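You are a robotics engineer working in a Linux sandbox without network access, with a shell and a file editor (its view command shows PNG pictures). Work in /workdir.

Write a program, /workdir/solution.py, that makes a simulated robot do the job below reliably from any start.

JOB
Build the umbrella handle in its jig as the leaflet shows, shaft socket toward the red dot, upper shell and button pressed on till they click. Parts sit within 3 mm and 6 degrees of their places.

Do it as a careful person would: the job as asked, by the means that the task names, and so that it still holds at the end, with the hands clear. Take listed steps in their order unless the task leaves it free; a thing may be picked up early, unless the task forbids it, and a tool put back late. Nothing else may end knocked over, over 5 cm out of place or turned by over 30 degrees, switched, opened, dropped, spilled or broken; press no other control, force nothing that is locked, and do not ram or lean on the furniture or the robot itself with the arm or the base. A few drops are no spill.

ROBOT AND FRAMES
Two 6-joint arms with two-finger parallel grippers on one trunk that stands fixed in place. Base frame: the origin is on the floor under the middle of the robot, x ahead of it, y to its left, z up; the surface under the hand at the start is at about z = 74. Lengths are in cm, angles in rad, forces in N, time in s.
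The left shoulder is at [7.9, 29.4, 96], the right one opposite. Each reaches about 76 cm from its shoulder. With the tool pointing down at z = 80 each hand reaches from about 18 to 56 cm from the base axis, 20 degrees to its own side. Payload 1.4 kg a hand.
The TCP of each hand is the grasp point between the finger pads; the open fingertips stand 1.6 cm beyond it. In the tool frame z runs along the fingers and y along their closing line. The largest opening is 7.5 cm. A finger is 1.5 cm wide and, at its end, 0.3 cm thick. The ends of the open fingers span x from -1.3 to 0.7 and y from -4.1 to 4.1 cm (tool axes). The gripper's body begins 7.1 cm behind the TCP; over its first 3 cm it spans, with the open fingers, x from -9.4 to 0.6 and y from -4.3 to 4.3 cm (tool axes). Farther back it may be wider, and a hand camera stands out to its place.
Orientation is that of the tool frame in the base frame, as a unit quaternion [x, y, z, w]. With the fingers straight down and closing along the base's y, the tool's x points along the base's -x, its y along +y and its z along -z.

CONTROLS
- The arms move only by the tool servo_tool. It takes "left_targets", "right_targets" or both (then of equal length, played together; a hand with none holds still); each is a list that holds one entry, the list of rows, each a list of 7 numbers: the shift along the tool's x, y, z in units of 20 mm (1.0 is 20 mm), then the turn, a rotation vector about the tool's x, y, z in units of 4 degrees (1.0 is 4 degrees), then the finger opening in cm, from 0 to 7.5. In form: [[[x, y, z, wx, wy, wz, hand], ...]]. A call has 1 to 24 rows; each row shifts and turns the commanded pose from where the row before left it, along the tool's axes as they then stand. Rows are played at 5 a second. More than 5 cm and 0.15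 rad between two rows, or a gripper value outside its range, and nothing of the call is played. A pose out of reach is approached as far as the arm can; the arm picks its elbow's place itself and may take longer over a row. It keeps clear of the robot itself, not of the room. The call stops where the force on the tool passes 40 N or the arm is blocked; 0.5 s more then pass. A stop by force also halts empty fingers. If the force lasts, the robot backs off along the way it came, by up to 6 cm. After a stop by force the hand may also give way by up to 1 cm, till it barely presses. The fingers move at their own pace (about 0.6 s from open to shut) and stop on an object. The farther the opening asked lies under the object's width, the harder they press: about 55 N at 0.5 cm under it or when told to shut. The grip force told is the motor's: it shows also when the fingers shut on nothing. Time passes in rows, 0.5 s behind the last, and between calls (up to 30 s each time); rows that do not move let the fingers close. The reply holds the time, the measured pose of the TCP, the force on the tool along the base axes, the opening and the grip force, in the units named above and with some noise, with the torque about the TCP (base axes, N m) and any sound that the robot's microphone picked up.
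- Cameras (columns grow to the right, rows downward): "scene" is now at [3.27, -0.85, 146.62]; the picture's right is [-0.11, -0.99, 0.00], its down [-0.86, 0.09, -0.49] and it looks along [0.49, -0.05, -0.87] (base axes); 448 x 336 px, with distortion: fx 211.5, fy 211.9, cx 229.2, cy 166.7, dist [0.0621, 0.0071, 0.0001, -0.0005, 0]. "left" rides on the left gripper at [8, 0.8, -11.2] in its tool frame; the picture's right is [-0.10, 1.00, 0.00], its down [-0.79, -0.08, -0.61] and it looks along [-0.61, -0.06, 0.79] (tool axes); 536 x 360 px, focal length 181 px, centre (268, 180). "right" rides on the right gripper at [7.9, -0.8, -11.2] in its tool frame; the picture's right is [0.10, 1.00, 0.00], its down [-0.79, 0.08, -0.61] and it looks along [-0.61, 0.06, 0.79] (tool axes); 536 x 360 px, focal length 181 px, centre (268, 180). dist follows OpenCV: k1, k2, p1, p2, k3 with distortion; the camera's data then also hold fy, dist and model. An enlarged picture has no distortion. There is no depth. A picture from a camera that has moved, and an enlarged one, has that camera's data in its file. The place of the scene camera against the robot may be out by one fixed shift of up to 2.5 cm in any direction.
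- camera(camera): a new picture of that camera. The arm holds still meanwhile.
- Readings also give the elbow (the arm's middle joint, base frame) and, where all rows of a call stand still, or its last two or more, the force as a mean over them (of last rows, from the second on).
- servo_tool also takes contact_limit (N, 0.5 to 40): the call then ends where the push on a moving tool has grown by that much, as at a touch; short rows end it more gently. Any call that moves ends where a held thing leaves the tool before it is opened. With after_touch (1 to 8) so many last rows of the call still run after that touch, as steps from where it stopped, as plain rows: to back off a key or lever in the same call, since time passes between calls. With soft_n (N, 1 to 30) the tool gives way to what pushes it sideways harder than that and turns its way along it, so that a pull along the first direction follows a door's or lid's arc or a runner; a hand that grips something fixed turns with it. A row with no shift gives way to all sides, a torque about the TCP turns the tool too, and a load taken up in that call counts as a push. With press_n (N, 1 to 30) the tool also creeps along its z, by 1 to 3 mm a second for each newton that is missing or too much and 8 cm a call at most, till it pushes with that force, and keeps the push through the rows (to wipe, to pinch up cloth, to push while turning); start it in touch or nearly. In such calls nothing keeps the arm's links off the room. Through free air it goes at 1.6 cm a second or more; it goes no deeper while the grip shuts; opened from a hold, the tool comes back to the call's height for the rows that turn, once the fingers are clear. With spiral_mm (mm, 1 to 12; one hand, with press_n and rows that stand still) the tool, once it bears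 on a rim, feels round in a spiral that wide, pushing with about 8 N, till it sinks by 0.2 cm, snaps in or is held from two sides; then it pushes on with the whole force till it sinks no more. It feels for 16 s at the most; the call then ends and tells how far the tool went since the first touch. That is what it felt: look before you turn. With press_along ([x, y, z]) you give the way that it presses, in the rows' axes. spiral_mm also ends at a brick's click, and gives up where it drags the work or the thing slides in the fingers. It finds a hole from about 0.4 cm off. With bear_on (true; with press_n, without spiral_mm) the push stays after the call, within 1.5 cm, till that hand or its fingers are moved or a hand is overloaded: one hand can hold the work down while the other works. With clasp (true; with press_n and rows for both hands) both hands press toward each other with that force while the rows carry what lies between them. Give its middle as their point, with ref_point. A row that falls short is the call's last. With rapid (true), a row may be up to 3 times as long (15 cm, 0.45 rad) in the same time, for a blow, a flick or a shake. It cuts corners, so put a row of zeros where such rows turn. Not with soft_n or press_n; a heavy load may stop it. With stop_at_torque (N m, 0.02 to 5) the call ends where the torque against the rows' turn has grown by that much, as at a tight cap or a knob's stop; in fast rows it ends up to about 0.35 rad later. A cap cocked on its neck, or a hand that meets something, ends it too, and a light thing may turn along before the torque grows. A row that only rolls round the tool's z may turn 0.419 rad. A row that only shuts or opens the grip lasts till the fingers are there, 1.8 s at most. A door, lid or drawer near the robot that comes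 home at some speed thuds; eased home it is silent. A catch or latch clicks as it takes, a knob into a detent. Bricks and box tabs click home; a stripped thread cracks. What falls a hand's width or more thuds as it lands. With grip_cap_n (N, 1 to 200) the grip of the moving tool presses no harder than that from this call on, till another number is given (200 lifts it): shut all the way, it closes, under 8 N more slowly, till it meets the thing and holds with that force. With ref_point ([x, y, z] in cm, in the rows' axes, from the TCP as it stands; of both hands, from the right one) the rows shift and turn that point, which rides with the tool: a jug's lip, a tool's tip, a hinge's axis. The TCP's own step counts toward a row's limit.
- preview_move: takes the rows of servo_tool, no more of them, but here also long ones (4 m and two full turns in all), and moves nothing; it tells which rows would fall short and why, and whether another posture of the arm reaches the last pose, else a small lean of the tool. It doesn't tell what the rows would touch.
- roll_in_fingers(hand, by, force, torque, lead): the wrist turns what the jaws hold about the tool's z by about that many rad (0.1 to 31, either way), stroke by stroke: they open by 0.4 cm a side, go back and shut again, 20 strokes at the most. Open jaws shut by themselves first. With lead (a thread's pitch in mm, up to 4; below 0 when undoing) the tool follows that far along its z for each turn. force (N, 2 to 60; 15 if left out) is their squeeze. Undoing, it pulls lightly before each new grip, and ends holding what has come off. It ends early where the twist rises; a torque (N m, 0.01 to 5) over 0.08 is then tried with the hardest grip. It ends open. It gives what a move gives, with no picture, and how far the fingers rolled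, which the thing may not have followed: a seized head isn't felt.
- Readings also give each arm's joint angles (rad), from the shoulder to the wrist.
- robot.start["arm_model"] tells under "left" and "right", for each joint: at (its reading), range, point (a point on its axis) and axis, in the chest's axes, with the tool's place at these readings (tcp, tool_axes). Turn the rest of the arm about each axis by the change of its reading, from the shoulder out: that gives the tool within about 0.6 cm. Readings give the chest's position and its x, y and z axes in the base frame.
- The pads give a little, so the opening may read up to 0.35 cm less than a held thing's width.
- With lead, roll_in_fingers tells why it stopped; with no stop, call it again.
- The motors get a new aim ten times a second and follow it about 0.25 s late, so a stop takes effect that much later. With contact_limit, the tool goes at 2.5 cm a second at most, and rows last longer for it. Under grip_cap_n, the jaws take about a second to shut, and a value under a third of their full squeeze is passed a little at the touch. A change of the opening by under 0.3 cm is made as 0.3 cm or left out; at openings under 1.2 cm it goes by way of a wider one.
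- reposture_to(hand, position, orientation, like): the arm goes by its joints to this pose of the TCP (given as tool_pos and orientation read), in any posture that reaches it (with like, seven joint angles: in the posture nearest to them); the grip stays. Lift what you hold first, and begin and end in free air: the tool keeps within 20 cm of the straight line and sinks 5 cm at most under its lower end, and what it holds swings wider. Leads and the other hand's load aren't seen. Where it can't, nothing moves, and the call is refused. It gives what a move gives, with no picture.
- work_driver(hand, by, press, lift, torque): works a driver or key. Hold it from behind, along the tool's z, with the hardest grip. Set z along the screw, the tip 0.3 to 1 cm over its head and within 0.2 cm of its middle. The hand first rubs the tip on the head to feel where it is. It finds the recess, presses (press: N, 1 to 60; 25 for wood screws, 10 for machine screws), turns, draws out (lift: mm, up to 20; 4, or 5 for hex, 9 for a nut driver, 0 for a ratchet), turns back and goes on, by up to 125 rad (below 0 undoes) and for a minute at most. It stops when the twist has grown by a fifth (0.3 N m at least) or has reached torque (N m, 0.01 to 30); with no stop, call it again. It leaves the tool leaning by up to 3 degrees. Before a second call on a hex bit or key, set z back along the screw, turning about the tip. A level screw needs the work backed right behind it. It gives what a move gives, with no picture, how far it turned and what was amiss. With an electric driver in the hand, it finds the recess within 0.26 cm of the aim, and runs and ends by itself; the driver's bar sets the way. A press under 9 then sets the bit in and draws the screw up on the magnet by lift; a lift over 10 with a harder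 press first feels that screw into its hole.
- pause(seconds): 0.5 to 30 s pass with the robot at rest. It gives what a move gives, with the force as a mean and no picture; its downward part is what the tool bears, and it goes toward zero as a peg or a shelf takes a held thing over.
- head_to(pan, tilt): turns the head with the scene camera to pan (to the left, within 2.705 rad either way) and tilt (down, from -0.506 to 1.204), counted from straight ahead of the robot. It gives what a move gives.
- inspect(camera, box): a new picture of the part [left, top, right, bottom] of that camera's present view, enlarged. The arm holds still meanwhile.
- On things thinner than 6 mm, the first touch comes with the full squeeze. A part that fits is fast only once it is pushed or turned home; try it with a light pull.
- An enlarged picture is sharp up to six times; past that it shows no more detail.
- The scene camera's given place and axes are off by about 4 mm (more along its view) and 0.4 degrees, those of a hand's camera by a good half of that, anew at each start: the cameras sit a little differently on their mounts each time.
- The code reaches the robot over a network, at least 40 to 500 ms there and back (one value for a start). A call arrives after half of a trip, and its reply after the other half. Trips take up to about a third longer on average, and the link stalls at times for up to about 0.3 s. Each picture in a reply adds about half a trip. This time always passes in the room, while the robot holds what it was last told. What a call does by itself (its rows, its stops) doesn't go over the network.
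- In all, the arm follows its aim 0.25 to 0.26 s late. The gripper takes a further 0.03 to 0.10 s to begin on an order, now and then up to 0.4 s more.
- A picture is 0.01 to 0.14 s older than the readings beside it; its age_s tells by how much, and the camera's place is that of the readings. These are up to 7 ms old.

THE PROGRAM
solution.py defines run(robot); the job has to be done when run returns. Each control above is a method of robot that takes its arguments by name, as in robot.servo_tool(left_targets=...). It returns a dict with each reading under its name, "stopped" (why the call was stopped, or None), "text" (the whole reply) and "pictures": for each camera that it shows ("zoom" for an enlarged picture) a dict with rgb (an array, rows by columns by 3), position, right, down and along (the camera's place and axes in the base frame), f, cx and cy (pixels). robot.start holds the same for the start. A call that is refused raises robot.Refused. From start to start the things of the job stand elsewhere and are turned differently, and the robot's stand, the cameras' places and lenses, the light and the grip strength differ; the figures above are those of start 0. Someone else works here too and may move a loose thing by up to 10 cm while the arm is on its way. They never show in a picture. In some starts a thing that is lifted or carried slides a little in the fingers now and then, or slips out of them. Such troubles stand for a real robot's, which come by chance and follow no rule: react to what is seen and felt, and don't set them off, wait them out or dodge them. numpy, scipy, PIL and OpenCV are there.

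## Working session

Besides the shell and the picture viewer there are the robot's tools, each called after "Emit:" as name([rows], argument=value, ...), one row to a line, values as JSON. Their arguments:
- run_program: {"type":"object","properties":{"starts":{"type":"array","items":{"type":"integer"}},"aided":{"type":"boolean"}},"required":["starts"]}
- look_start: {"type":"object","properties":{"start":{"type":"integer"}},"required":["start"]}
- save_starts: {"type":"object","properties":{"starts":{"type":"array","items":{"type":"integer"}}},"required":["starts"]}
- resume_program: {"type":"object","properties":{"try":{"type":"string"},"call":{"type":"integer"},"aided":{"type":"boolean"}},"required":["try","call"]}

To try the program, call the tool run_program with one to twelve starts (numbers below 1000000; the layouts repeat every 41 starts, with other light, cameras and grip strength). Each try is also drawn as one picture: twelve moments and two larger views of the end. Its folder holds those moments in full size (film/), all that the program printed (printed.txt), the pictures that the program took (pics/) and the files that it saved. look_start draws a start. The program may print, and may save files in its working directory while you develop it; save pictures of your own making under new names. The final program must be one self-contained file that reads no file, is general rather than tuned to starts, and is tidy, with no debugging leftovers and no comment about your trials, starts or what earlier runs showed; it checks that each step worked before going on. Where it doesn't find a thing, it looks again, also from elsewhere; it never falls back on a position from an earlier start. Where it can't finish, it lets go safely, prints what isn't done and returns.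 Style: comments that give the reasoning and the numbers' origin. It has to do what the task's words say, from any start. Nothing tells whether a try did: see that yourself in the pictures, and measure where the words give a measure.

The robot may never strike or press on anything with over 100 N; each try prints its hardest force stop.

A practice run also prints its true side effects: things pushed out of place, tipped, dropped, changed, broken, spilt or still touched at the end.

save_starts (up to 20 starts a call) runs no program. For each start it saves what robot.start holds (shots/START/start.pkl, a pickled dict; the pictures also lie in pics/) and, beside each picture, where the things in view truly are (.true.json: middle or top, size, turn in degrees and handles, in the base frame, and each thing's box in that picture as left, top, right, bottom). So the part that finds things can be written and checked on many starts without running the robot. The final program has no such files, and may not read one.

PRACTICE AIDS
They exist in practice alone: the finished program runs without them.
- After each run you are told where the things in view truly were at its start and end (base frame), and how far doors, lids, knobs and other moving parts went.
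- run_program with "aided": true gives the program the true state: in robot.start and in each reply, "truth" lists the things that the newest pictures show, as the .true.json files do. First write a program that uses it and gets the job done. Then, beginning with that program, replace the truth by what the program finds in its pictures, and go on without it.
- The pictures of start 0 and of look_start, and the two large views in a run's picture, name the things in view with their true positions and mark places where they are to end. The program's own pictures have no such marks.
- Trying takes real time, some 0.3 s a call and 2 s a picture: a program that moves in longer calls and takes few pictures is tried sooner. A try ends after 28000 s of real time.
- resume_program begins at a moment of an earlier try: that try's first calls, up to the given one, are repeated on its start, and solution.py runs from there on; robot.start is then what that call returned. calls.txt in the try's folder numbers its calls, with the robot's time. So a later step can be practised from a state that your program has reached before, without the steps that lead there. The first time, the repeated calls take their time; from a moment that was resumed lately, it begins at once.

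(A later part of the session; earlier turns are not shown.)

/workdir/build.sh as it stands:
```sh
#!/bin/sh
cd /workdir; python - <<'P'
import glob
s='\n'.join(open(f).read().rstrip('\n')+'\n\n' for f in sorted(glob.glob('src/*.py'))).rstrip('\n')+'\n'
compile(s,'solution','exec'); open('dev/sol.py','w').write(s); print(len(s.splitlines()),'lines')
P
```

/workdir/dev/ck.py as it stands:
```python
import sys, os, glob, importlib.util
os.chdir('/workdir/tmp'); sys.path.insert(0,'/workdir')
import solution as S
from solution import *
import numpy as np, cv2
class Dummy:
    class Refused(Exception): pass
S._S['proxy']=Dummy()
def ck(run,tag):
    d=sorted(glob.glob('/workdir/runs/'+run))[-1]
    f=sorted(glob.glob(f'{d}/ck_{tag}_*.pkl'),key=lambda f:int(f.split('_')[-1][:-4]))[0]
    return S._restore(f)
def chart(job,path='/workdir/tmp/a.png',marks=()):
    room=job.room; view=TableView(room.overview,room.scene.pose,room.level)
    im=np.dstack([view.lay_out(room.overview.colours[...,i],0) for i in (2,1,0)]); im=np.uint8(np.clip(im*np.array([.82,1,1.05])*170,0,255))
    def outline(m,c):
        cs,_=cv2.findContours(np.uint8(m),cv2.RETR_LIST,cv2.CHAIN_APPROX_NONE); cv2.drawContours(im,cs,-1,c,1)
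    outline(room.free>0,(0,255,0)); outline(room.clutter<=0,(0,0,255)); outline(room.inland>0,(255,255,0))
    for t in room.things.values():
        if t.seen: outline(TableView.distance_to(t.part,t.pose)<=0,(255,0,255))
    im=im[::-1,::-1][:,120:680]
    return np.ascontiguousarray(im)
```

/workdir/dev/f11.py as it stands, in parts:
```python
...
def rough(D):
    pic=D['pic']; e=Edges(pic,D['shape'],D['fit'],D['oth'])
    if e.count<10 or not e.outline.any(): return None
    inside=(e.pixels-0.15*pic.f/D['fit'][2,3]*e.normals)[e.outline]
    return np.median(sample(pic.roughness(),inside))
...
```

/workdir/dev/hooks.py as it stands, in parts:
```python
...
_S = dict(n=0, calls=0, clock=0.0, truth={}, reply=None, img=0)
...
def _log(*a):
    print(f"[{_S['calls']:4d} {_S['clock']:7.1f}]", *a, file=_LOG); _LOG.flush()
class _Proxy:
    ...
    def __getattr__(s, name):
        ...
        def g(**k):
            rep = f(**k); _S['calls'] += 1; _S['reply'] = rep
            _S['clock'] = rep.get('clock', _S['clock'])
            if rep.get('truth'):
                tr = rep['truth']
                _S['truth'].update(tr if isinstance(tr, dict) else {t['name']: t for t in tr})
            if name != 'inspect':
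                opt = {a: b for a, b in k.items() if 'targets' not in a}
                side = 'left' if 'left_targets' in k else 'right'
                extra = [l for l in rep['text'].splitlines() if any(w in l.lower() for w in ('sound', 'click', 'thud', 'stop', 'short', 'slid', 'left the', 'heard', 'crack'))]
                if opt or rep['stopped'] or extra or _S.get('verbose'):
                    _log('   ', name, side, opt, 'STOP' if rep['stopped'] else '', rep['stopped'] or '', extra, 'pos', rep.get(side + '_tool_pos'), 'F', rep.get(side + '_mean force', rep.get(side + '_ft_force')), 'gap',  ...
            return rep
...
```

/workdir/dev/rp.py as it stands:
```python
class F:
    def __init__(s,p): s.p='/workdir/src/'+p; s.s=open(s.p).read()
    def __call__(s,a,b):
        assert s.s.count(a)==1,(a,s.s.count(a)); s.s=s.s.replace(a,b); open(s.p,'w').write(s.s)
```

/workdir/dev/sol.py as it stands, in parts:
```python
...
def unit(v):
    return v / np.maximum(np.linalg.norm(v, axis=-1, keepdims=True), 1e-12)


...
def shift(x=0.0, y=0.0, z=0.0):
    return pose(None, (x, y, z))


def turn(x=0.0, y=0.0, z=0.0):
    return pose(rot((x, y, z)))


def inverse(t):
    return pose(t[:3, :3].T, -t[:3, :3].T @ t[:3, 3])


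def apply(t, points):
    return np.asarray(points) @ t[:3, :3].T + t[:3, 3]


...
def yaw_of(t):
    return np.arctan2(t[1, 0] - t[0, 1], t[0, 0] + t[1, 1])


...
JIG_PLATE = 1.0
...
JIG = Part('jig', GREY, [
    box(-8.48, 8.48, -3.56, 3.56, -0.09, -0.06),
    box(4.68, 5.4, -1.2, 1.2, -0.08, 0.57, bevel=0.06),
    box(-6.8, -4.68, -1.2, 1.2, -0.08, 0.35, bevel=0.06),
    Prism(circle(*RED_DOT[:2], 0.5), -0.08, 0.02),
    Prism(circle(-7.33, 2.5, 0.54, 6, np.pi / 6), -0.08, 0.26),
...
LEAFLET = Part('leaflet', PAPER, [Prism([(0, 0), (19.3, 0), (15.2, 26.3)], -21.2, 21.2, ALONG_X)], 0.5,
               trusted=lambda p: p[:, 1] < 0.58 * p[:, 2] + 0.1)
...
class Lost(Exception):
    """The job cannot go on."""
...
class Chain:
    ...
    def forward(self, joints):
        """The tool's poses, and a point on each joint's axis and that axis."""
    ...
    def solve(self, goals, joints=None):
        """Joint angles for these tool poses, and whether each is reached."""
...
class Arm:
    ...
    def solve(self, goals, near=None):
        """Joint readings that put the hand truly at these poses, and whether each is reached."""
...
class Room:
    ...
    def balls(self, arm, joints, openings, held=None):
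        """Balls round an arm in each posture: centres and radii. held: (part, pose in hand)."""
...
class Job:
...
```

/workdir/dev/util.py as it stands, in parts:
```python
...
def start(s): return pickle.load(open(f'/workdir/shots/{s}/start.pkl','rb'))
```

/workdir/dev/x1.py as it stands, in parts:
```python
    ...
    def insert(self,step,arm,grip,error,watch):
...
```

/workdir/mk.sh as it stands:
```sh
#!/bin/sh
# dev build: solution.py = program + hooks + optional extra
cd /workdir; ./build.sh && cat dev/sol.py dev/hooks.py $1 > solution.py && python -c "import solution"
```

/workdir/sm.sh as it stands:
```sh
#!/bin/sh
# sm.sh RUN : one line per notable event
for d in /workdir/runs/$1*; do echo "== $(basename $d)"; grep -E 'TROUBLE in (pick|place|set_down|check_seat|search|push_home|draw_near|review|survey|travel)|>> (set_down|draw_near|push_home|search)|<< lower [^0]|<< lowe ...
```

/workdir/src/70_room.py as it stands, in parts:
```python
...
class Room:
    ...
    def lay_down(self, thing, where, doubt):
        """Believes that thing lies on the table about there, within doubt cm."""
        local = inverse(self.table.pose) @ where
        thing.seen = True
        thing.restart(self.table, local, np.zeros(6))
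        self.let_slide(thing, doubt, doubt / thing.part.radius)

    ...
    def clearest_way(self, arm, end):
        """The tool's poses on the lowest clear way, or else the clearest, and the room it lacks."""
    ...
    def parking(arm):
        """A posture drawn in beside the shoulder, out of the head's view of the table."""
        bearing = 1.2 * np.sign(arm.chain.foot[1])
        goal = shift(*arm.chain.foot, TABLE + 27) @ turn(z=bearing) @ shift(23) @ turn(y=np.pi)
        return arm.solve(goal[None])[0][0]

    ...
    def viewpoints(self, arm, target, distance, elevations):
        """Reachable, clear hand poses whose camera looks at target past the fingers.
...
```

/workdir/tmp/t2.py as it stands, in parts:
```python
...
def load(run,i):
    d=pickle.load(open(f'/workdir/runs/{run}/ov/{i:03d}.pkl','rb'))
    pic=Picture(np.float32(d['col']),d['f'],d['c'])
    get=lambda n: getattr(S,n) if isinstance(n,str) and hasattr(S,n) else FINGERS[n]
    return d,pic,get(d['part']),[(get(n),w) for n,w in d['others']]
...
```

View /workdir/tmp/a.png

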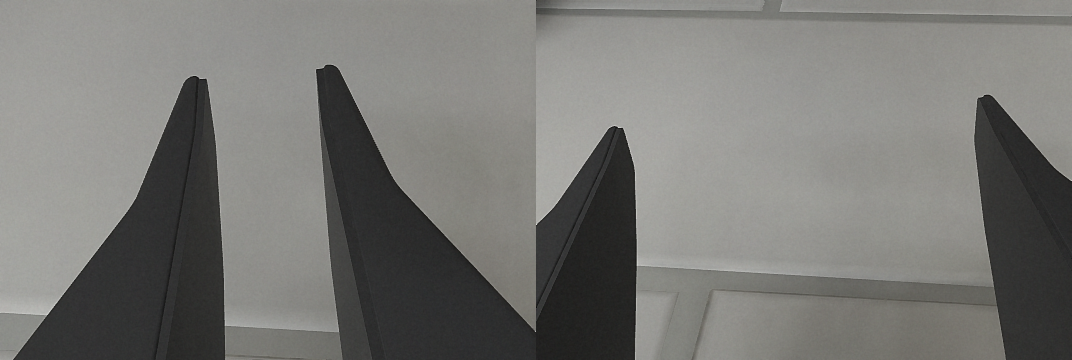

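```bash
cd /workdir; cat shots/5/pics/000_scene.true.json | head -c 900; echo; grep -n "LEAFLET" -B2 -A6 src/30_parts.py | head -60; python - <<'E'
import glob,json,pickle,numpy as np
for s in range(40):
    T={}
    for f in glob.glob(f'/workdir/shots/{s}/pics/*.true.json'):
        d=json.load(open(f)); d=d if isinstance(d,list) else d.get('things',d)
        for t in (d if isinstance(d,list) else d.values()): T[t['name']]=t
    st=pickle.load(open(f'/workdir/shots/{s}/start.pkl','rb'))
    g=lambda n:[t for k,t in T.items() if n in k]
    print(s, st['left_tool_pos'], st['right_tool_pos'], [(t['name'][:9],t.get('centre'),t.get('yaw',t.get('turn'))) for n in ('switch','blue parts') for t in g(n)])
E
```

```text
{"time_s": 0.0, "things": [{"name": "blue lower shell", "centre": [27.2, 8.5, 75.2], "size": [9.2, 3.8, 2.4], "yaw": 47.0, "tilt": 0, "foot_top_z": [74.0, 76.4], "box": [205, 188, 225, 210]}, {"name": "cream shaft socket", "centre": [42.8, 22.5, 75.0], "size": [3.4, 2.0, 2.0], "yaw": 38.0, "tilt": 0, "foot_top_z": [74.0, 76.0]}, {"name": "white catch", "centre": [37.3, -6.2, 74.5], "size": [2.6, 1.4, 1.0], "yaw": -54.0, "tilt": 0, "foot_top_z": [74.0, 75.0], "box": [249, 178, 256, 183]}, {"name": "yellow lock block", "centre": [64.5, 0.9, 74.8], "size": [1.2, 1.8, 1.7], "yaw": 29.0, "tilt": 0, "foot_top_z": [74.0, 75.7]}, {"name": "black strap eye", "centre": [38.2, 2.3, 74.5], "size": [3.2, 1.8, 1.0], "yaw": -40.0, "tilt": 0, "foot_top_z": [74.0, 75.0], "box": [230, 172, 238, 179]}, {"name": "blue upper shell", "centre": [51.4, -7.7, 75.0], "size": [9.2, 3.8, 2.0], "yaw": 103.0, "tilt":
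103-
104-# The leaflet is an A3 sheet on a stand; its frame is the middle of its lower edge.
105:LEAFLET = Part('leaflet', PAPER, [Prism([(0, 0), (19.3, 0), (15.2, 26.3)], -21.2, 21.2, ALONG_X)], 0.5,
106-               trusted=lambda p: p[:, 1] < 0.58 * p[:, 2] + 0.1)
107-
108-
109-def finger(side):
110-    """One finger in tool axes, moved so that its pad lies in y = 0."""
111-    flip = np.diag([1, side, 1, 1.0])
0 [33.59, 20.66, 95.92] [27.09, -44.84, 99.08] [('blue part', [38.0, -31.0, 76.0], -86.0)]
1 [26.78, 5.23, 98.88] [35.11, -24.14, 95.88] [('blue part', [66.5, -33.9, 76.0], -41.0)]
2 [31.61, 10.51, 95.92] [28.72, -16.92, 100.74] []
3 [29.67, 15.36, 99.98] [28.48, -42.67, 98.72] []
4 [25.76, 8.23, 100.61] [28.18, -18.0, 101.79] []
5 [26.19, 7.91, 98.73] [34.65, -18.8, 95.87] [('blue part', [62.9, -30.4, 76.0], -41.0)]
6 [28.64, 17.35, 101.24] [26.51, -6.36, 95.89] [('blue part', [28.0, -31.0, 76.0], -86.0)]
7 [28.19, 35.69, 98.68] [27.22, 0.78, 98.28] [('light swi', [48.5, 62.6, 124.3], None), ('blue part', [59.4, -19.8, 76.0], -41.0)]
8 [29.56, 15.38, 102.1] [31.75, -9.94, 95.88] [('blue part', [66.5, -26.9, 76.0], -41.0)]
9 [32.07, 9.23, 95.92] [29.28, -15.93, 101.4] []
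10 [31.11, 24.19, 95.86] [28.46, -42.54, 95.48] []
11 [28.67, 17.03, 99.01] [30.98, -12.37, 98.3] [('blue part', [33.0, -36.0, 76.0], -86.0)]
12 [35.27, 17.78, 95.89] [35.09, -17.49, 95.89] [('blue part', [28.0, -31.0, 76.0], -86.0)]
13 [37.12, 24.64, 95.83] [27.91, -43.49, 98.65] []
14 [30.64, 13.23, 95.87] [29.47, -15.69, 100.44] [('blue part', [33.0, -36.0, 76.0], -86.0)]
15 [31.17, 24.16, 102.24] [28.46, -42.72, 95.59] [('light swi', [48.5, 55.5, 124.3], None), ('blue part', [59.4, -26.9, 76.0], -41.0)]
16 [33.94, 20.17, 98.19] [28.38, -42.97, 95.77] [('blue part', [38.0, -31.0, 76.0], -86.0)]
17 [32.58, 22.17, 95.83] [26.76, -5.66, 95.85] [('blue part', [62.9, -16.3, 76.0], -41.0)]
18 [33.14, 21.35, 95.85] [27.67, -44.08, 98.67] []
19 [34.01, 19.92, 95.91] [31.64, -10.47, 95.91] [('blue part', [38.0, -31.0, 76.0], -86.0)]
20 [30.54, 13.43, 95.9] [30.32, -13.77, 95.9] []
21 [32.39, 22.52, 100.93] [29.72, -40.56, 95.79] [('blue part', [59.4, -26.9, 76.0], -41.0)]
22 [32.59, 27.93, 99.86] [26.89, -4.31, 95.92] [('light swi', [52.0, 59.1, 124.3], None)]
23 [30.82, 12.66, 95.9] [32.21, -8.5, 95.89] [('blue part', [66.5, -26.9, 76.0], -41.0)]
24 [27.04, 4.11, 98.05] [30.09, -25.62, 102.5] []
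25 [35.24, 24.05, 95.84] [28.88, -41.91, 95.57] [('blue part', [59.4, -19.8, 76.0], -41.0)]
26 [28.23, 17.77, 100.54] [28.13, -43.37, 95.81] []
27 [34.13, 19.72, 97.94] [31.19, -11.75, 95.89] [('blue part', [62.9, -30.4, 76.0], -41.0)]
28 [34.61, 18.92, 95.82] [28.04, -43.32, 95.53] [('blue part', [66.5, -33.9, 76.0], -41.0)]
29 [30.03, 25.68, 95.88] [29.47, -40.74, 95.58] [('blue part', [59.4, -26.9, 76.0], -41.0)]
30 [26.7, 6.04, 95.94] [33.36, -21.01, 95.88] [('blue part', [66.5, -41.0, 76.0], -41.0)]
31 [28.27, 17.91, 101.1] [26.3, -7.99, 101.59] [('blue part', [33.0, -36.0, 76.0], -86.0)]
32 [35.54, 17.19, 95.93] [30.71, -12.97, 95.91] [('blue part', [66.5, -26.9, 76.0], -41.0)]
33 [33.5, 20.77, 98.16] [27.0, -3.49, 95.94] [('blue part', [59.4, -26.9, 76.0], -41.0)]
34 [30.13, 14.38, 98.49] [30.74, -12.87, 98.24] []
35 [33.96, 20.21, 95.89] [28.09, -43.45, 98.12] []
36 [30.94, 12.75, 95.93] [31.18, -12.58, 96.09] [('blue part', [66.5, -26.9, 76.0], -41.0)]
37 [33.9, 20.23, 95.92] [28.59, -42.19, 95.62] []
38 [26.89, -4.06, 95.95] [33.13, -43.32, 95.9] [('blue part', [33.0, -66.0, 76.0], -86.0)]
39 [36.66, 24.44, 95.88] [32.35, -8.33, 95.87] [('blue part', [66.5, -26.9, 76.0], -41.0)]
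```

```bash
cd /workdir; sed -n '120,175p' dev/hooks.py; cat > dev/x_wall.py <<'E'

_cw = Room.clearest_way
def _cw2(self, arm, end):
    tools, lack = _cw(self, arm, end)
    _log('WAY', arm.side, 'lack', round(lack, 2), 'end', end.round(2))
    _pk.dump(dict(tools=tools, end=end, joints=arm.joints, side=arm.side, jig=self.things[JIG].pose if self.things[JIG].seen else None, leaflet=self.things[LEAFLET].pose if self.things[LEAFLET].seen else None), open(f"way_{_S['calls']}.pkl", 'wb'))
    return tools, lack
Room.clearest_way = _cw2
_le = Job.learn_errors
def _le2(self, arm):
    _pk.dump(np.float16(self.room.overview.colours), open('overview.pkl', 'wb'))
    try: _le(self, arm)
    finally: print(_S['reply']['text'])
    raise Lost('enough')
Job.learn_errors = _le2
_sv = Job.survey
def _sv2(self):
    try: _sv(self)
    except Trouble: raise Lost('enough')
Job.survey = _sv2
E
./mk.sh dev/x_wall.py
```

```text
def _gr(self, opening, **k):
    a = self.reading; r = _grip(self, opening, **k); _log(' grip', round(opening, 2), 'gap', self.gap, 'moved', (self.reading - a)[:3, 3]); return r
Arm.grip = _gr
_fit_part = fit_part
def fit_part(*a, **k):
    f = _fit_part(*a, **k)
    if _sys._getframe(1).f_code.co_name == '<genexpr>' and _sys._getframe(2).f_code.co_name == 'is_reversed': _log('   way', a[1].name, round(f.support, 2))
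    return f
_init = Job.__init__
def _ini(self, *a): _init(self, *a); _S['job'] = self
Job.__init__ = _ini
JIG_SOLID = JIG.solid
def _named():
    d = {k: v for k, v in globals().items() if isinstance(v, (Shape, type)) and not k.startswith('_') and k != 'Rotation'}
    d.update({f'F{k}': v for k, v in FINGERS.items()}); d.update({f'S{i}': v for i, v in enumerate(STEPS)})
    d.update({f'G{i}_{j}': g for i, v in enumerate(STEPS) for j, g in enumerate(v.grips)})
    d['robot'] = _S['proxy']; return d
def _checkpoint(job, tag):
    ids = {id(v): k for k, v in _named().items()}
    class P(_pk.Pickler):
        def persistent_id(s, o): return ids.get(id(o))
    if job.room.overview is not None: job.room.overview.cache = {}
    with open(f"ck_{tag}_{_S['calls']}.pkl", 'wb') as f: P(f).dump((job, _S['calls'], _S['img']))
    _log('CHECKPOINT', tag, _S['calls'])
def _restore(path):
    d = _named()
    class U(_pk.Unpickler):
        def persistent_load(s, k): return d[k]
    job, _S["calls"], _S["img"] = U(open(path, "rb")).load(); _S["job"] = job; job.planner.mishaps = []
    job.views = []
    for a in job.arms: a.chain.low[2] = 0.3; a.aim_known = getattr(a, "aim_known", True); a.snapped = False
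    return job
_install = Job.install
def _inst(self, step):
    _checkpoint(self, STEPS.index(step)); return _install(self, step)
Job.install = _inst
_run = run
def run(robot):
    t0 = _time.time()
    _S['proxy'] = _Proxy(robot)
    try: globals().get('_custom', _run)(_S['proxy'])
    except Exception as e:
        _log(_tb.format_exc()); print('EXC', repr(e)[:200])
    print('calls', _S['calls'], 'clock', round(_S['clock']), 'real', round(_time.time() - t0), 'cpu', round(_time.process_time()))
2600 lines
```

Emit:
run_program(starts=[317])

```text
start 317: the program ran to its end; ended at 77 s after 31 calls; force stops 0; side effects: none; picture: runs/052_start317/film.png
truly, at the start (base frame, cm): blue lower shell middle [41.6, -17.4, 75.2], turned -160.0 degrees; cream shaft socket middle [67.7, -25.9, 75.0], turned -179.0 degrees; white catch middle [54.5, 3.3, 74.5], turned 112.0 degrees; yellow lock block middle [29.8, 1.7, 74.8], turned 174.0 degrees; black strap eye middle [51.2, -12.9, 74.5], turned 86.0 degrees; blue upper shell middle [62.2, -14.8, 75.0], turned 61.0 degrees; red button middle [37.0, -4.2, 74.6], turned -44.0 degrees
truly, at the end (base frame, cm): blue lower shell middle [41.6, -17.4, 75.2], turned -160.0 degrees; cream shaft socket middle [67.7, -25.9, 75.0], turned -179.0 degrees; white catch middle [54.5, 3.3, 74.5], turned 112.0 degrees; yellow lock block middle [29.8, 1.7, 74.8], turned 174.0 degrees; black strap eye middle [51.2, -12.9, 74.5], turned 86.0 degrees; blue upper shell middle [62.2, -14.8, 75.0], turned 61.0 degrees; red button middle [37.0, -4.2, 74.6], turned -44.0 degrees
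clock: 72.0
left_tool_pos: [37.32, 44.21, 97.59]
left_orientation: [-0.384, 0.919, -0.021, 0.085]
left_ft_force: [1.1, 0.6, 0.9]
left_torque: [0.03, 0.02, 0.0]
left_finger_gap: 7.49
left_gripper_force: 0.0
left_joint angles: [-0.492, 0.279, 0.0, 1.511, 1.185, 1.513, 0.304]
left_elbow: [14.22, 34.39, 121.39]
right_tool_pos: [14.49, -51.43, 100.94]
right_orientation: [0.564, 0.825, 0.0, -0.001]
right_ft_force: [0.5, -0.8, 0.3]
right_torque: [-0.02, 0.01, -0.02]
right_finger_gap: 7.49
right_gripper_force: 0.1
right_joint angles: [-1.194, 0.016, 0.0, 1.695, 1.433, 1.573, 0.007]
right_elbow: [6.9, -32.2, 122.4]
left joints allow a turn about the tool's z of: [2.443, -1.745]
the left forearm leant on something, up to 23 N
chest position: [0.0, 0.0, 96.01]
chest axes: [[1.0, 0.0, 0.0], [0.0, 1.0, 0.0], [0.0, 0.0, 1.0]]
head pan, tilt: [-0.304, 1.073]
stops so far: 1
stopped in row 22 (left hand): the arm was blocked; the commanded pose is now the measured one
Giving up: enough
Not in place: lower shell, shaft socket, strap eye, lock block, spring, catch, upper shell, button
calls 31 clock 77 real 75 cpu 20
```

```bash
cd /workdir; sed -i "s/'heard', 'crack'))/'heard', 'crack', 'lean'))/" dev/hooks.py; grep -c "'lean'" dev/hooks.py; grep -h "leant" runs/*/log.txt runs/*/printed.txt 2>/dev/null | cut -c1-200 | head -5; cat > tmp/t3.py <<'E'
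import sys; sys.path.insert(0,'/workdir/dev')
from ck import *
import pickle
class R: start=pickle.load(open('/workdir/shots/30/start.pkl','rb'))
room=Room(R); arm=room.arms[0]
print(arm.chain.points, arm.chain.axes.round(2), arm.chain.at)
d=pickle.load(open('/workdir/runs/052_start317/way_29.pkl','rb'))
jig=d['jig']; print('jig',jig[:3,3],np.degrees(yaw_of(jig)),'leaflet',(inverse(jig)@d['leaflet']).round(2))
q=d['joints']
for i,T in enumerate(d['tools']):
    q=arm.chain.solve(T[None],q)[0][0]
    c,r=room.balls(arm,q[None],7.5)
    y=apply(inverse(jig),c[0])[:,1]+r
    k=y.argmax()
    print(i,T[:3,3].round(1),q.round(2),'deepest',y[k].round(1),c[0,k].round(1),r[k])
q=np.array([-0.492,0.279,1.511,1.185,1.513,0.304]); c,r=room.balls(arm,q[None],7.5); y=apply(inverse(jig),c[0])[:,1]+r
print(arm.chain.forward(q[None])[1][0].round(1))
for k in np.argsort(-y)[:6]: print(y[k].round(1),c[0,k].round(1),r[k])
E
python tmp/t3.py
```

```text
1
the left forearm leant on something, up to 23 N
[[  6.01  30.01  91.92]
 [  7.45  28.62  96.01]
 [ 12.79  23.51 121.35]
 [ 30.97   6.09 119.99]
 [ 33.86   3.33 112.61]
 [ 31.03   6.06 109.06]] [[ 0.    0.   -1.  ]
 [ 0.69  0.72  0.  ]
 [ 0.69  0.72  0.  ]
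 [ 0.69  0.72  0.  ]
 [ 0.72 -0.69  0.01]
 [-0.01  0.    1.  ]] [0.764 0.284 1.581 1.271 1.574 0.76 ]
jig [50.479 -2.569 75.043] -44.93034877417055 leaflet [[ 1.   -0.    0.   10.22]
 [ 0.    1.    0.01 13.24]
 [-0.   -0.01  1.   -1.09]
 [ 0.    0.    0.    1.  ]]
0 [ 14.4  51.5 100.9] [-1.2   0.01  1.7   1.43  1.57  0.  ] deepest 25.0 [ 17.5  59.3 117.5] 4.5
1 [ 14.5  51.5 100.9] [-1.19  0.02  1.7   1.43  1.57  0.  ] deepest 25.1 [ 17.6  59.3 117.5] 4.5
2 [ 14.7  51.5 100.8] [-1.19  0.02  1.69  1.43  1.57  0.01] deepest 25.2 [ 17.8  59.3 117.5] 4.5
3 [ 15.1  51.6 100.8] [-1.17  0.02  1.69  1.42  1.57  0.01] deepest 25.5 [ 18.2  59.3 117.4] 4.5
4 [ 15.6  51.7 100.7] [-1.16  0.03  1.69  1.42  1.57  0.02] deepest 25.9 [ 18.8  59.2 117.4] 4.5
5 [ 16.3  51.7 100.6] [-1.14  0.04  1.68  1.41  1.57  0.03] deepest 26.4 [ 19.5  59.2 117.3] 4.5
6 [ 17.1  51.8 100.5] [-1.11  0.05  1.68  1.4   1.56  0.04] deepest 27.0 [ 20.4  59.1 117.3] 4.5
7 [ 18.   51.9 100.3] [-1.08  0.06  1.67  1.39  1.56  0.05] deepest 27.6 [ 21.4  59.  117.2] 4.5
8 [ 19.   51.9 100.2] [-1.05  0.07  1.66  1.38  1.56  0.06] deepest 28.3 [ 22.5  58.9 117.1] 4.5
9 [ 20.2  51.8 100. ] [-1.02  0.09  1.65  1.36  1.56  0.08] deepest 29.0 [ 23.7  58.7 117. ] 4.5
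10 [21.5 51.7 99.8] [-0.98  0.1   1.64  1.35  1.55  0.1 ] deepest 29.7 [ 25.1  58.4 116.8] 4.5
11 [22.9 51.6 99.6] [-0.94  0.12  1.63  1.34  1.55  0.11] deepest 30.4 [ 26.5  58.  116.7] 4.5
12 [24.4 51.3 99.4] [-0.89  0.14  1.62  1.32  1.55  0.13] deepest 31.2 [ 28.   57.5 116.6] 4.5
13 [25.9 50.9 99.2] [-0.85  0.15  1.6   1.3   1.54  0.15] deepest 31.9 [ 29.7  56.8 116.4] 4.5
14 [27.6 50.4 99. ] [-0.8   0.17  1.59  1.29  1.54  0.17] deepest 32.5 [ 31.3  56.1 116.2] 4.5
15 [29.3 49.7 98.7] [-0.75  0.19  1.57  1.27  1.53  0.19] deepest 33.1 [ 33.   55.2 116.1] 4.5
16 [31.1 48.9 98.5] [-0.7   0.21  1.56  1.25  1.53  0.22] deepest 33.6 [ 34.8  54.2 115.9] 4.5
17 [32.8 48.  98.2] [-0.65  0.23  1.54  1.23  1.52  0.24] deepest 34.0 [ 36.5  53.  115.7] 4.5
18 [34.6 46.8 97.9] [-0.59  0.26  1.53  1.22  1.52  0.26] deepest 34.3 [ 38.3  51.7 115.5] 4.5
19 [36.4 45.5 97.7] [-0.54  0.28  1.51  1.2   1.51  0.29] deepest 34.5 [ 40.   50.2 115.3] 4.5
20 [38.1 44.1 97.4] [-0.48  0.3   1.49  1.18  1.51  0.31] deepest 34.5 [ 41.6  48.6 115. ] 4.5
21 [39.8 42.5 97.1] [-0.43  0.32  1.47  1.16  1.5   0.34] deepest 34.4 [ 43.2  46.9 114.8] 4.5
22 [41.3 40.7 96.8] [-0.37  0.35  1.46  1.14  1.5   0.36] deepest 34.1 [ 44.7  45.  114.6] 4.5
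23 [42.8 38.8 96.6] [-0.31  0.37  1.44  1.13  1.49  0.38] deepest 33.7 [ 46.1  43.  114.3] 4.5
24 [44.2 36.8 96.3] [-0.26  0.39  1.42  1.11  1.49  0.41] deepest 33.1 [ 47.4  40.9 114.1] 4.5
25 [45.4 34.7 96. ] [-0.2   0.41  1.4   1.09  1.48  0.43] deepest 32.4 [ 48.6  38.7 113.8] 4.5
26 [46.5 32.5 95.8] [-0.15  0.44  1.38  1.07  1.48  0.46] deepest 31.6 [ 49.   43.6 102.2] 0.0
27 [47.5 30.2 95.5] [-0.09  0.46  1.36  1.06  1.47  0.48] deepest 30.9 [ 50.2  41.3 101.9] 0.0
28 [48.3 27.9 95.2] [-0.04  0.48  1.34  1.04  1.47  0.5 ] deepest 30.0 [ 51.3  38.9 101.5] 0.0
29 [48.9 25.5 95. ] [0.01 0.5  1.32 1.03 1.46 0.52] deepest 28.9 [ 52.3  36.5 101.2] 0.0
30 [49.4 23.2 94.7] [0.06 0.52 1.31 1.01 1.46 0.55] deepest 27.8 [ 53.   34.2 100.9] 0.0
31 [49.8 20.9 94.5] [0.11 0.54 1.29 1.   1.46 0.57] deepest 26.6 [ 53.7  31.8 100.6] 0.0
32 [50.  18.6 94.3] [0.16 0.56 1.27 0.99 1.45 0.59] deepest 25.3 [ 54.1  29.5 100.2] 0.0
33 [50.1 16.5 94.1] [0.2  0.58 1.26 0.97 1.45 0.61] deepest 24.0 [54.5 27.3 99.9] 0.0
34 [50.1 14.4 93.9] [0.24 0.59 1.24 0.96 1.44 0.62] deepest 22.7 [54.7 25.2 99.6] 0.0
35 [50.  12.5 93.7] [0.28 0.61 1.23 0.95 1.44 0.64] deepest 21.3 [54.9 23.2 99.4] 0.0
36 [49.8 10.7 93.5] [0.31 0.62 1.22 0.94 1.44 0.66] deepest 20.1 [54.9 21.3 99.1] 0.0
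37 [49.6  9.  93.4] [0.35 0.64 1.2  0.93 1.44 0.67] deepest 18.8 [54.9 19.6 98.9] 0.0
38 [49.3  7.6 93.2] [0.37 0.65 1.19 0.93 1.43 0.68] deepest 17.7 [54.8 18.1 98.7] 0.0
39 [49.1  6.3 93.1] [0.4  0.66 1.19 0.92 1.43 0.69] deepest 16.7 [54.7 16.8 98.5] 0.0
40 [48.8  5.3 93. ] [0.42 0.66 1.18 0.91 1.43 0.7 ] deepest 15.9 [54.6 15.7 98.3] 0.0
41 [48.6  4.4 92.9] [0.44 0.67 1.17 0.91 1.43 0.71] deepest 15.1 [54.5 14.8 98.2] 0.0
42 [48.5  3.8 92.9] [0.45 0.68 1.17 0.91 1.43 0.71] deepest 14.6 [54.4 14.2 98.1] 0.0
43 [48.3  3.4 92.8] [0.46 0.68 1.16 0.9  1.43 0.72] deepest 14.3 [54.3 13.8 98. ] 0.0
44 [48.3  3.3 92.8] [0.46 0.68 1.16 0.9  1.43 0.72] deepest 14.2 [54.3 13.6 98. ] 0.0
[[  6.   30.   91.9]
 [  7.8  30.9  96. ]
 [ 14.2  34.4 121.4]
 [ 36.4  46.3 121.9]
 [ 40.9  48.7 115.3]
 [ 38.1  47.  111.1]]
34.1 [ 40.9  48.7 115.3] 4.5
32.9 [ 39.1  52.  106.8] 2.3
32.9 [ 41.4  49.7 107.1] 2.3
32.9 [ 43.7  47.3 107.5] 2.3
32.3 [ 38.1  55.4 104.4] 0.0
32.3 [ 40.1  53.4 104.7] 0.0
```

```bash
cd /workdir; python - <<'E'
import sys; sys.path.insert(0,'dev')
from rp import F
r=F('70_room.py')
r('''PLINTH = (17.4, 85.0)
''','''PLINTH = (17.4, 85.0)
# The table stands against a wall, 35 cm behind the jig; a switch stands out from it, and the first sight is rough.
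WALL = 32
# How far from the shoulder's axis the hand is when the arm is drawn in.
DRAWN_IN = 23
''')
r('''        reach = np.tile(radii, len(joints)) + 3
''','''        if self.things[JIG].seen:
            gaps = np.minimum(gaps, WALL - apply(inverse(self.workplace), points)[:, 1])
        reach = np.tile(radii, len(joints)) + 3
''')
r('''    def seat_of(self, step):
''','''    @property
    def workplace(self):
        """The jig's pose, turned so that its y points away from the robot."""
        jig = self.things[JIG].pose
        return jig @ turn(z=np.pi * (jig[0, 1] < 0))

    def seat_of(self, step):
''')
r('''        leaflet, jig = self.things[LEAFLET], self.things[JIG].pose
        self.lay_down(leaflet, jig @ turn(z=np.pi * (jig[0, 1] < 0)) @ shift(4, 10, -JIG_PLATE), 0)
''','''        leaflet = self.things[LEAFLET]
        self.lay_down(leaflet, self.workplace @ shift(4, 10, -JIG_PLATE), 0)
''')
r('''        The way across lies inward cm nearer to the shoulder than its ends.
''','''        The way across lies up to inward cm nearer to the shoulder than its ends.
''')
r('''        tops[:, :2, 3] += inward * unit(arm.chain.foot - tops[:, :2, 3])
''','''        away = tops[:, :2, 3] - arm.chain.foot
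        tops[:, :2, 3] -= np.clip(np.linalg.norm(away, axis=1, keepdims=True) - DRAWN_IN, 0, inward) * unit(away)
''')
r('''        best = None, np.inf
        for height, inward in itertools.product((0, 3.5, 5, 7, 10, 14, 19, 25, 31), (0, 4)):
''','''        best, heights = (None, np.inf), (0, 3.5, 5, 7, 10, 14, 19, 25, 31)
        direct, drawn_in = (list(itertools.product(heights, inwards)) for inwards in ((0, 4), (15, 30)))
        # While the room is unknown, or once the arm has met something in it, it swings round drawn in.
        wary = arm.bumped or not self.things[JIG].seen
        for height, inward in drawn_in + direct if wary else direct + drawn_in:
''')
r('''turn(z=bearing) @ shift(23) @ turn(y=np.pi)''','''turn(z=bearing) @ shift(DRAWN_IN) @ turn(y=np.pi)''')
r=F('60_arms.py')
r('''        self.held, self.hold, self.snapped = None, None, False
''','''        self.held, self.hold, self.snapped, self.bumped = None, None, False, False
''')
r('''            self.snapped |= 'snap' in reply['text']
''','''            self.snapped |= 'snap' in reply['text']
            self.bumped |= 'leant on something' in reply['text']
''')
E
./mk.sh; cat > tmp/t4.py <<'E'
import sys,time; sys.path.insert(0,'/workdir/dev')
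from ck import *
import pickle,json
JIGS={1:(51.2,3.9),2:(51.3,3.9),24:(51.2,-3.2),30:(51.2,-3.2),5:(47.7,7.5),15:(44.2,11),21:(44.2,11),7:(44.2,18.1),22:(47.7,14.4),34:(54.8,7.4),17:(47.7,21.5),
      0:(54,6.5,-90),6:(44,6.5,-90),11:(49,1.5,-90),38:(49,-28.5,-90)}
for s,j in JIGS.items():
    class R: start=pickle.load(open(f'/workdir/shots/{s}/start.pkl','rb'))
    room=Room(R); jig=shift(j[0],j[1],75.04)@turn(z=np.radians(j[2] if len(j)>2 else -45))
    def deep(arm,tools):
        q=arm.joints; m=-99
        for T in tools:
            q=arm.chain.solve(T[None],q)[0][0]; c,r=room.balls(arm,q[None],7.5)
            m=max(m,(apply(inverse(jig),c[0])[:,1]+r).max())
        arm.joints=q; arm.reading=arm.aim=tools[-1]
        return round(m,1)
    used=[]; _r=Room.route
    def rt(self,arm,end,level,inward): used.append((level-74,inward)); return _r(self,arm,end,level,inward)
    room.route=rt.__get__(room)
    out=[]
    for arm in room.arms:
        tools,lack=room.clearest_way(arm,room.parking(arm)); out.append((deep(arm,tools),round(lack,1),used[-1]))
    room.lay_down(room.things[JIG],jig,1); room.lay_down(room.things[LEAFLET],jig@shift(8,12,-1.04),1)
    for arm in room.arms:
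        for d,e in ((30,(60,75)),(25,(55,70)),(23,(45,60))):
            g,q,c,_=room.viewpoints(arm,jig[:3,3],d,e)
            if not len(q): out.append('none'); continue
            t=time.time(); tools,lack=room.clearest_way(arm,q[c.argmin()]); t=time.time()-t
            if d==30: out.append((deep(arm,tools),round(lack,1),used[-1],round(t,1)))
            else: deep(arm,tools)
        tools,lack=room.clearest_way(arm,room.parking(arm)); out.append((deep(arm,tools),round(lack,1),used[-1]))
    print(s,str(out).replace('np.float64',''))
E
python tmp/t4.py
```

```text
2617 lines
1 [((22.1), (-1.0), (0.0, 15)), ((-19.9), (-1.0), (0.0, 15)), ((29.4), (-0.6), (0.0, 0), 0.0), ((29.2), (-0.8), (0.0, 0)), ((2.5), (-1.0), (0.0, 0), 0.0), ((0.7), (-1.0), (0.0, 0))]
2 [((22.2), (-1.0), (0.0, 15)), ((-19.4), (-1.0), (0.0, 15)), ((29.4), (-0.6), (0.0, 0), 0.0), ((29.1), (-0.9), (0.0, 0)), ((2.5), (-1.0), (0.0, 0), 0.0), ((0.7), (-1.0), (0.0, 0))]
24 [((27.1), (-1.0), (0.0, 15)), ((-19.5), (-1.0), (0.0, 15)), ((29.2), (-0.8), (0.0, 15), 0.5), ((29.5), (-0.5), (0.0, 15)), ((4.3), (-1.0), (0.0, 0), 0.0), ((7.4), (-1.0), (0.0, 0))]
30 [((27.2), (-1.0), (0.0, 15)), ((-13.9), (-1.0), (0.0, 15)), ((29.3), (-0.7), (0.0, 15), 0.5), ((29.5), (-0.5), (0.0, 15)), ((4.7), (-1.0), (0.0, 0), 0.0), ((7.3), (-1.0), (0.0, 0))]
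5 [((22.0), (-1.0), (0.0, 15)), ((-16.5), (-1.0), (0.0, 15)), ((27.8), (-1.0), (0.0, 0), 0.0), ((27.3), (-1.0), (0.0, 4)), ((2.4), (-1.0), (0.0, 0), 0.0), ((0.7), (-1.0), (0.0, 0))]
15 [((22.3), (-1.0), (0.0, 15)), ((-37.7), (-1.0), (0.0, 15)), ((26.1), (-1.0), (0.0, 0), 0.0), ((26.3), (-1.0), (0.0, 0)), ((2.4), (-1.0), (0.0, 0), 0.0), ((0.7), (-1.0), (0.0, 0))]
21 [((22.2), (-1.0), (0.0, 15)), ((-35.3), (-1.0), (0.0, 15)), ((26.1), (-1.0), (0.0, 0), 0.0), ((26.3), (-1.0), (0.0, 0)), ((2.4), (-1.0), (0.0, 0), 0.0), ((0.7), (-1.0), (0.0, 0))]
7 [((17.2), (-1.0), (0.0, 15)), ((-12.6), (-1.0), (0.0, 15)), ((22.5), (-1.0), (0.0, 0), 0.0), ((22.5), (-0.8), (0.0, 0)), ((-3.8), (-1.0), (0.0, 0), 0.0), ((2.2), (-1.0), (0.0, 0))]
22 [((17.4), (-1.0), (0.0, 15)), ((-16.4), (-1.0), (0.0, 15)), ((24.2), (-1.0), (0.0, 0), 0.0), ((24.4), (-1.0), (0.0, 0)), ((-4.9), (-1.0), (0.0, 0), 0.0), ((0.6), (-1.0), (0.0, 0))]
34 [((17.2), (-1.0), (0.0, 15)), ((-20.0), (-1.0), (0.0, 15)), ((25.0), (-1.0), (0.0, 0), 0.0), ((25.5), (-1.0), (0.0, 0)), ((-3.9), (-1.0), (0.0, 0), 0.0), ((0.6), (-1.0), (0.0, 0))]
17 [((12.5), (-1.0), (0.0, 15)), ((-22.5), (-1.0), (0.0, 15)), ((16.8), (-1.0), (0.0, 0), 0.0), ((17.2), (-1.0), (0.0, 0)), ((-3.9), (-1.0), (0.0, 0), 0.0), ((-1.4), (-1.0), (0.0, 0))]
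0 [((-7.7), (-1.0), (0.0, 15)), ((-14.6), (-1.0), (0.0, 15)), ((6.5), (-1.0), (0.0, 0), 0.0), ((4.5), (-1.0), (0.0, 0)), ((8.8), (-1.0), (0.0, 0), 0.0), ((8.5), (-1.0), (0.0, 0))]
6 [((-2.5), (-1.0), (0.0, 15)), ((-2.8), (-1.0), (0.0, 15)), ((11.9), (-1.0), (0.0, 0), 0.0), ((11.4), (-1.0), (0.0, 0)), ((11.9), (-1.0), (0.0, 0), 0.0), ((11.2), (-1.0), (0.0, 0))]
11 [((-7.5), (-1.0), (0.0, 15)), ((-5.8), (-1.0), (0.0, 15)), ((7.7), (-1.0), (0.0, 0), 0.0), ((8.5), (-1.0), (0.0, 0)), ((7.4), (-1.0), (0.0, 0), 0.0), ((7.0), (-1.0), (0.0, 0))]
38 [((-7.0), (-1.0), (0.0, 15)), ((-3.4), (-1.0), (0.0, 15)), ((11.0), (-1.0), (0.0, 0), 0.0), ((14.0), (-1.0), (0.0, 0)), ((6.0), (-1.0), (0.0, 0), 0.0), ((4.0), (-1.0), (0.0, 0))]
```

```bash
cd /workdir; ./mk.sh; cp -r src bak/src_15; for r in runs/051_*; do ./sm.sh $(basename $r) | tr '\n' ' ' | sed -E 's/[0-9]+ (lower|sweep) [^;|]*;?//g' | cut -c1-420; echo; done; find runs -path '*/ov/*' -type f -delete
```

```text
2617 lines
== 051_start284 51 |0|;|1|;110 pick the shaft socket is not where it was;116 search shaft socket;|2| 225 |3| 267 |4| 312 |5| 362 |6|;438 snap@12N 444 |7|;501 snap@8N; 

== 051_start285 47 |0|;55 pick the lower shell is not where it was;60 search lower shell;82 set_down lower shell left;|1| 197 |2| 250 |3| 299 |4| 348 |5|;364 set_down catch left;|6|;438 draw_near upper shell right [70.  -0.5 77.4];495 set_down upper shell left;568 snap@13N 574 |7|;619 snap@10N; 

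== 051_start287 47 |0|;|1|;106 pick the shaft socket is not where it was;111 search shaft socket 166 |2|;182 set_down strap eye right;|3| 286 |4| 335 |5| 382 |6|;415 set_down upper shell right;478 snap@13N 484 |7|;524 snap@11N; 

== 051_start294 50 |0|;70 set_down lower shell left;|1| 191 |2|;205 set_down strap eye left;|3|;288 set_down lock block right;|4| 398 |5|;|6|;503 set_down upper shell left;577 snap@14N 583 |7|;634 push_home button;664 snap@8N; 

== 051_start298 49 |0|;|1| 156 |2| 209 |3| 250 |4| 297 |5| 349 |6|;379 set_down upper shell right;457 snap@12N 463 |7|;523 push_home button;558 snap@9N; 

== 051_start303 47 |0|;|1| 154 |2| 214 |3| 262 |4| 313 |5| 365 |6|;403 set_down upper shell right;474 snap@11N 480 |7|;522 snap@8N; 

== 051_start304 47 |0|;|1| 142 |2|;150 pick the strap eye is not where it was;155 search strap eye;181 set_down strap eye right;|3|;251 draw_near lock block left [71.   4.9 76.7];|4| 385 |5|;402 set_down catch left;|6|;533 set_down upper shell left;612 snap@16N 618 |7|;782 snap@7N; 

== 051_start307 54 |0|;75 set_down lower shell left;|1| 184 |2|;198 set_down strap eye left 257 |3|;|4| 349 |5|;355 pick the catch is not where it was;361 search catch;380 set_down catch left;381 servo_tool left {} STOP stopped in row 7 (left hand): the held thing left the tool; the commanded pose is ;381 travel the left arm was stopped: stopped in row 7 (left hand): the held thing left the tool; the commanded;381 se

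== 051_start312 48 |0|;|1| 147 |2|;|3| 259 |4| 320 |5| 377 |6|;451 snap@12N 457 |7|;478 set_down button left;549 push_home button;581 snap@10N; 

== 051_start317 30 servo_tool left {} STOP stopped in row 22 (left hand): the arm was blocked; the commanded pose is now the m;30 travel the left arm was stopped: stopped in row 22 (left hand): the arm was blocked; the commanded pose is ;30 survey the left arm was stopped: stopped in row 22 (left hand): the arm was blocked; the commanded pose is ;57 servo_tool left {} STOP stopped in row 22 (left hand): the arm was b
```

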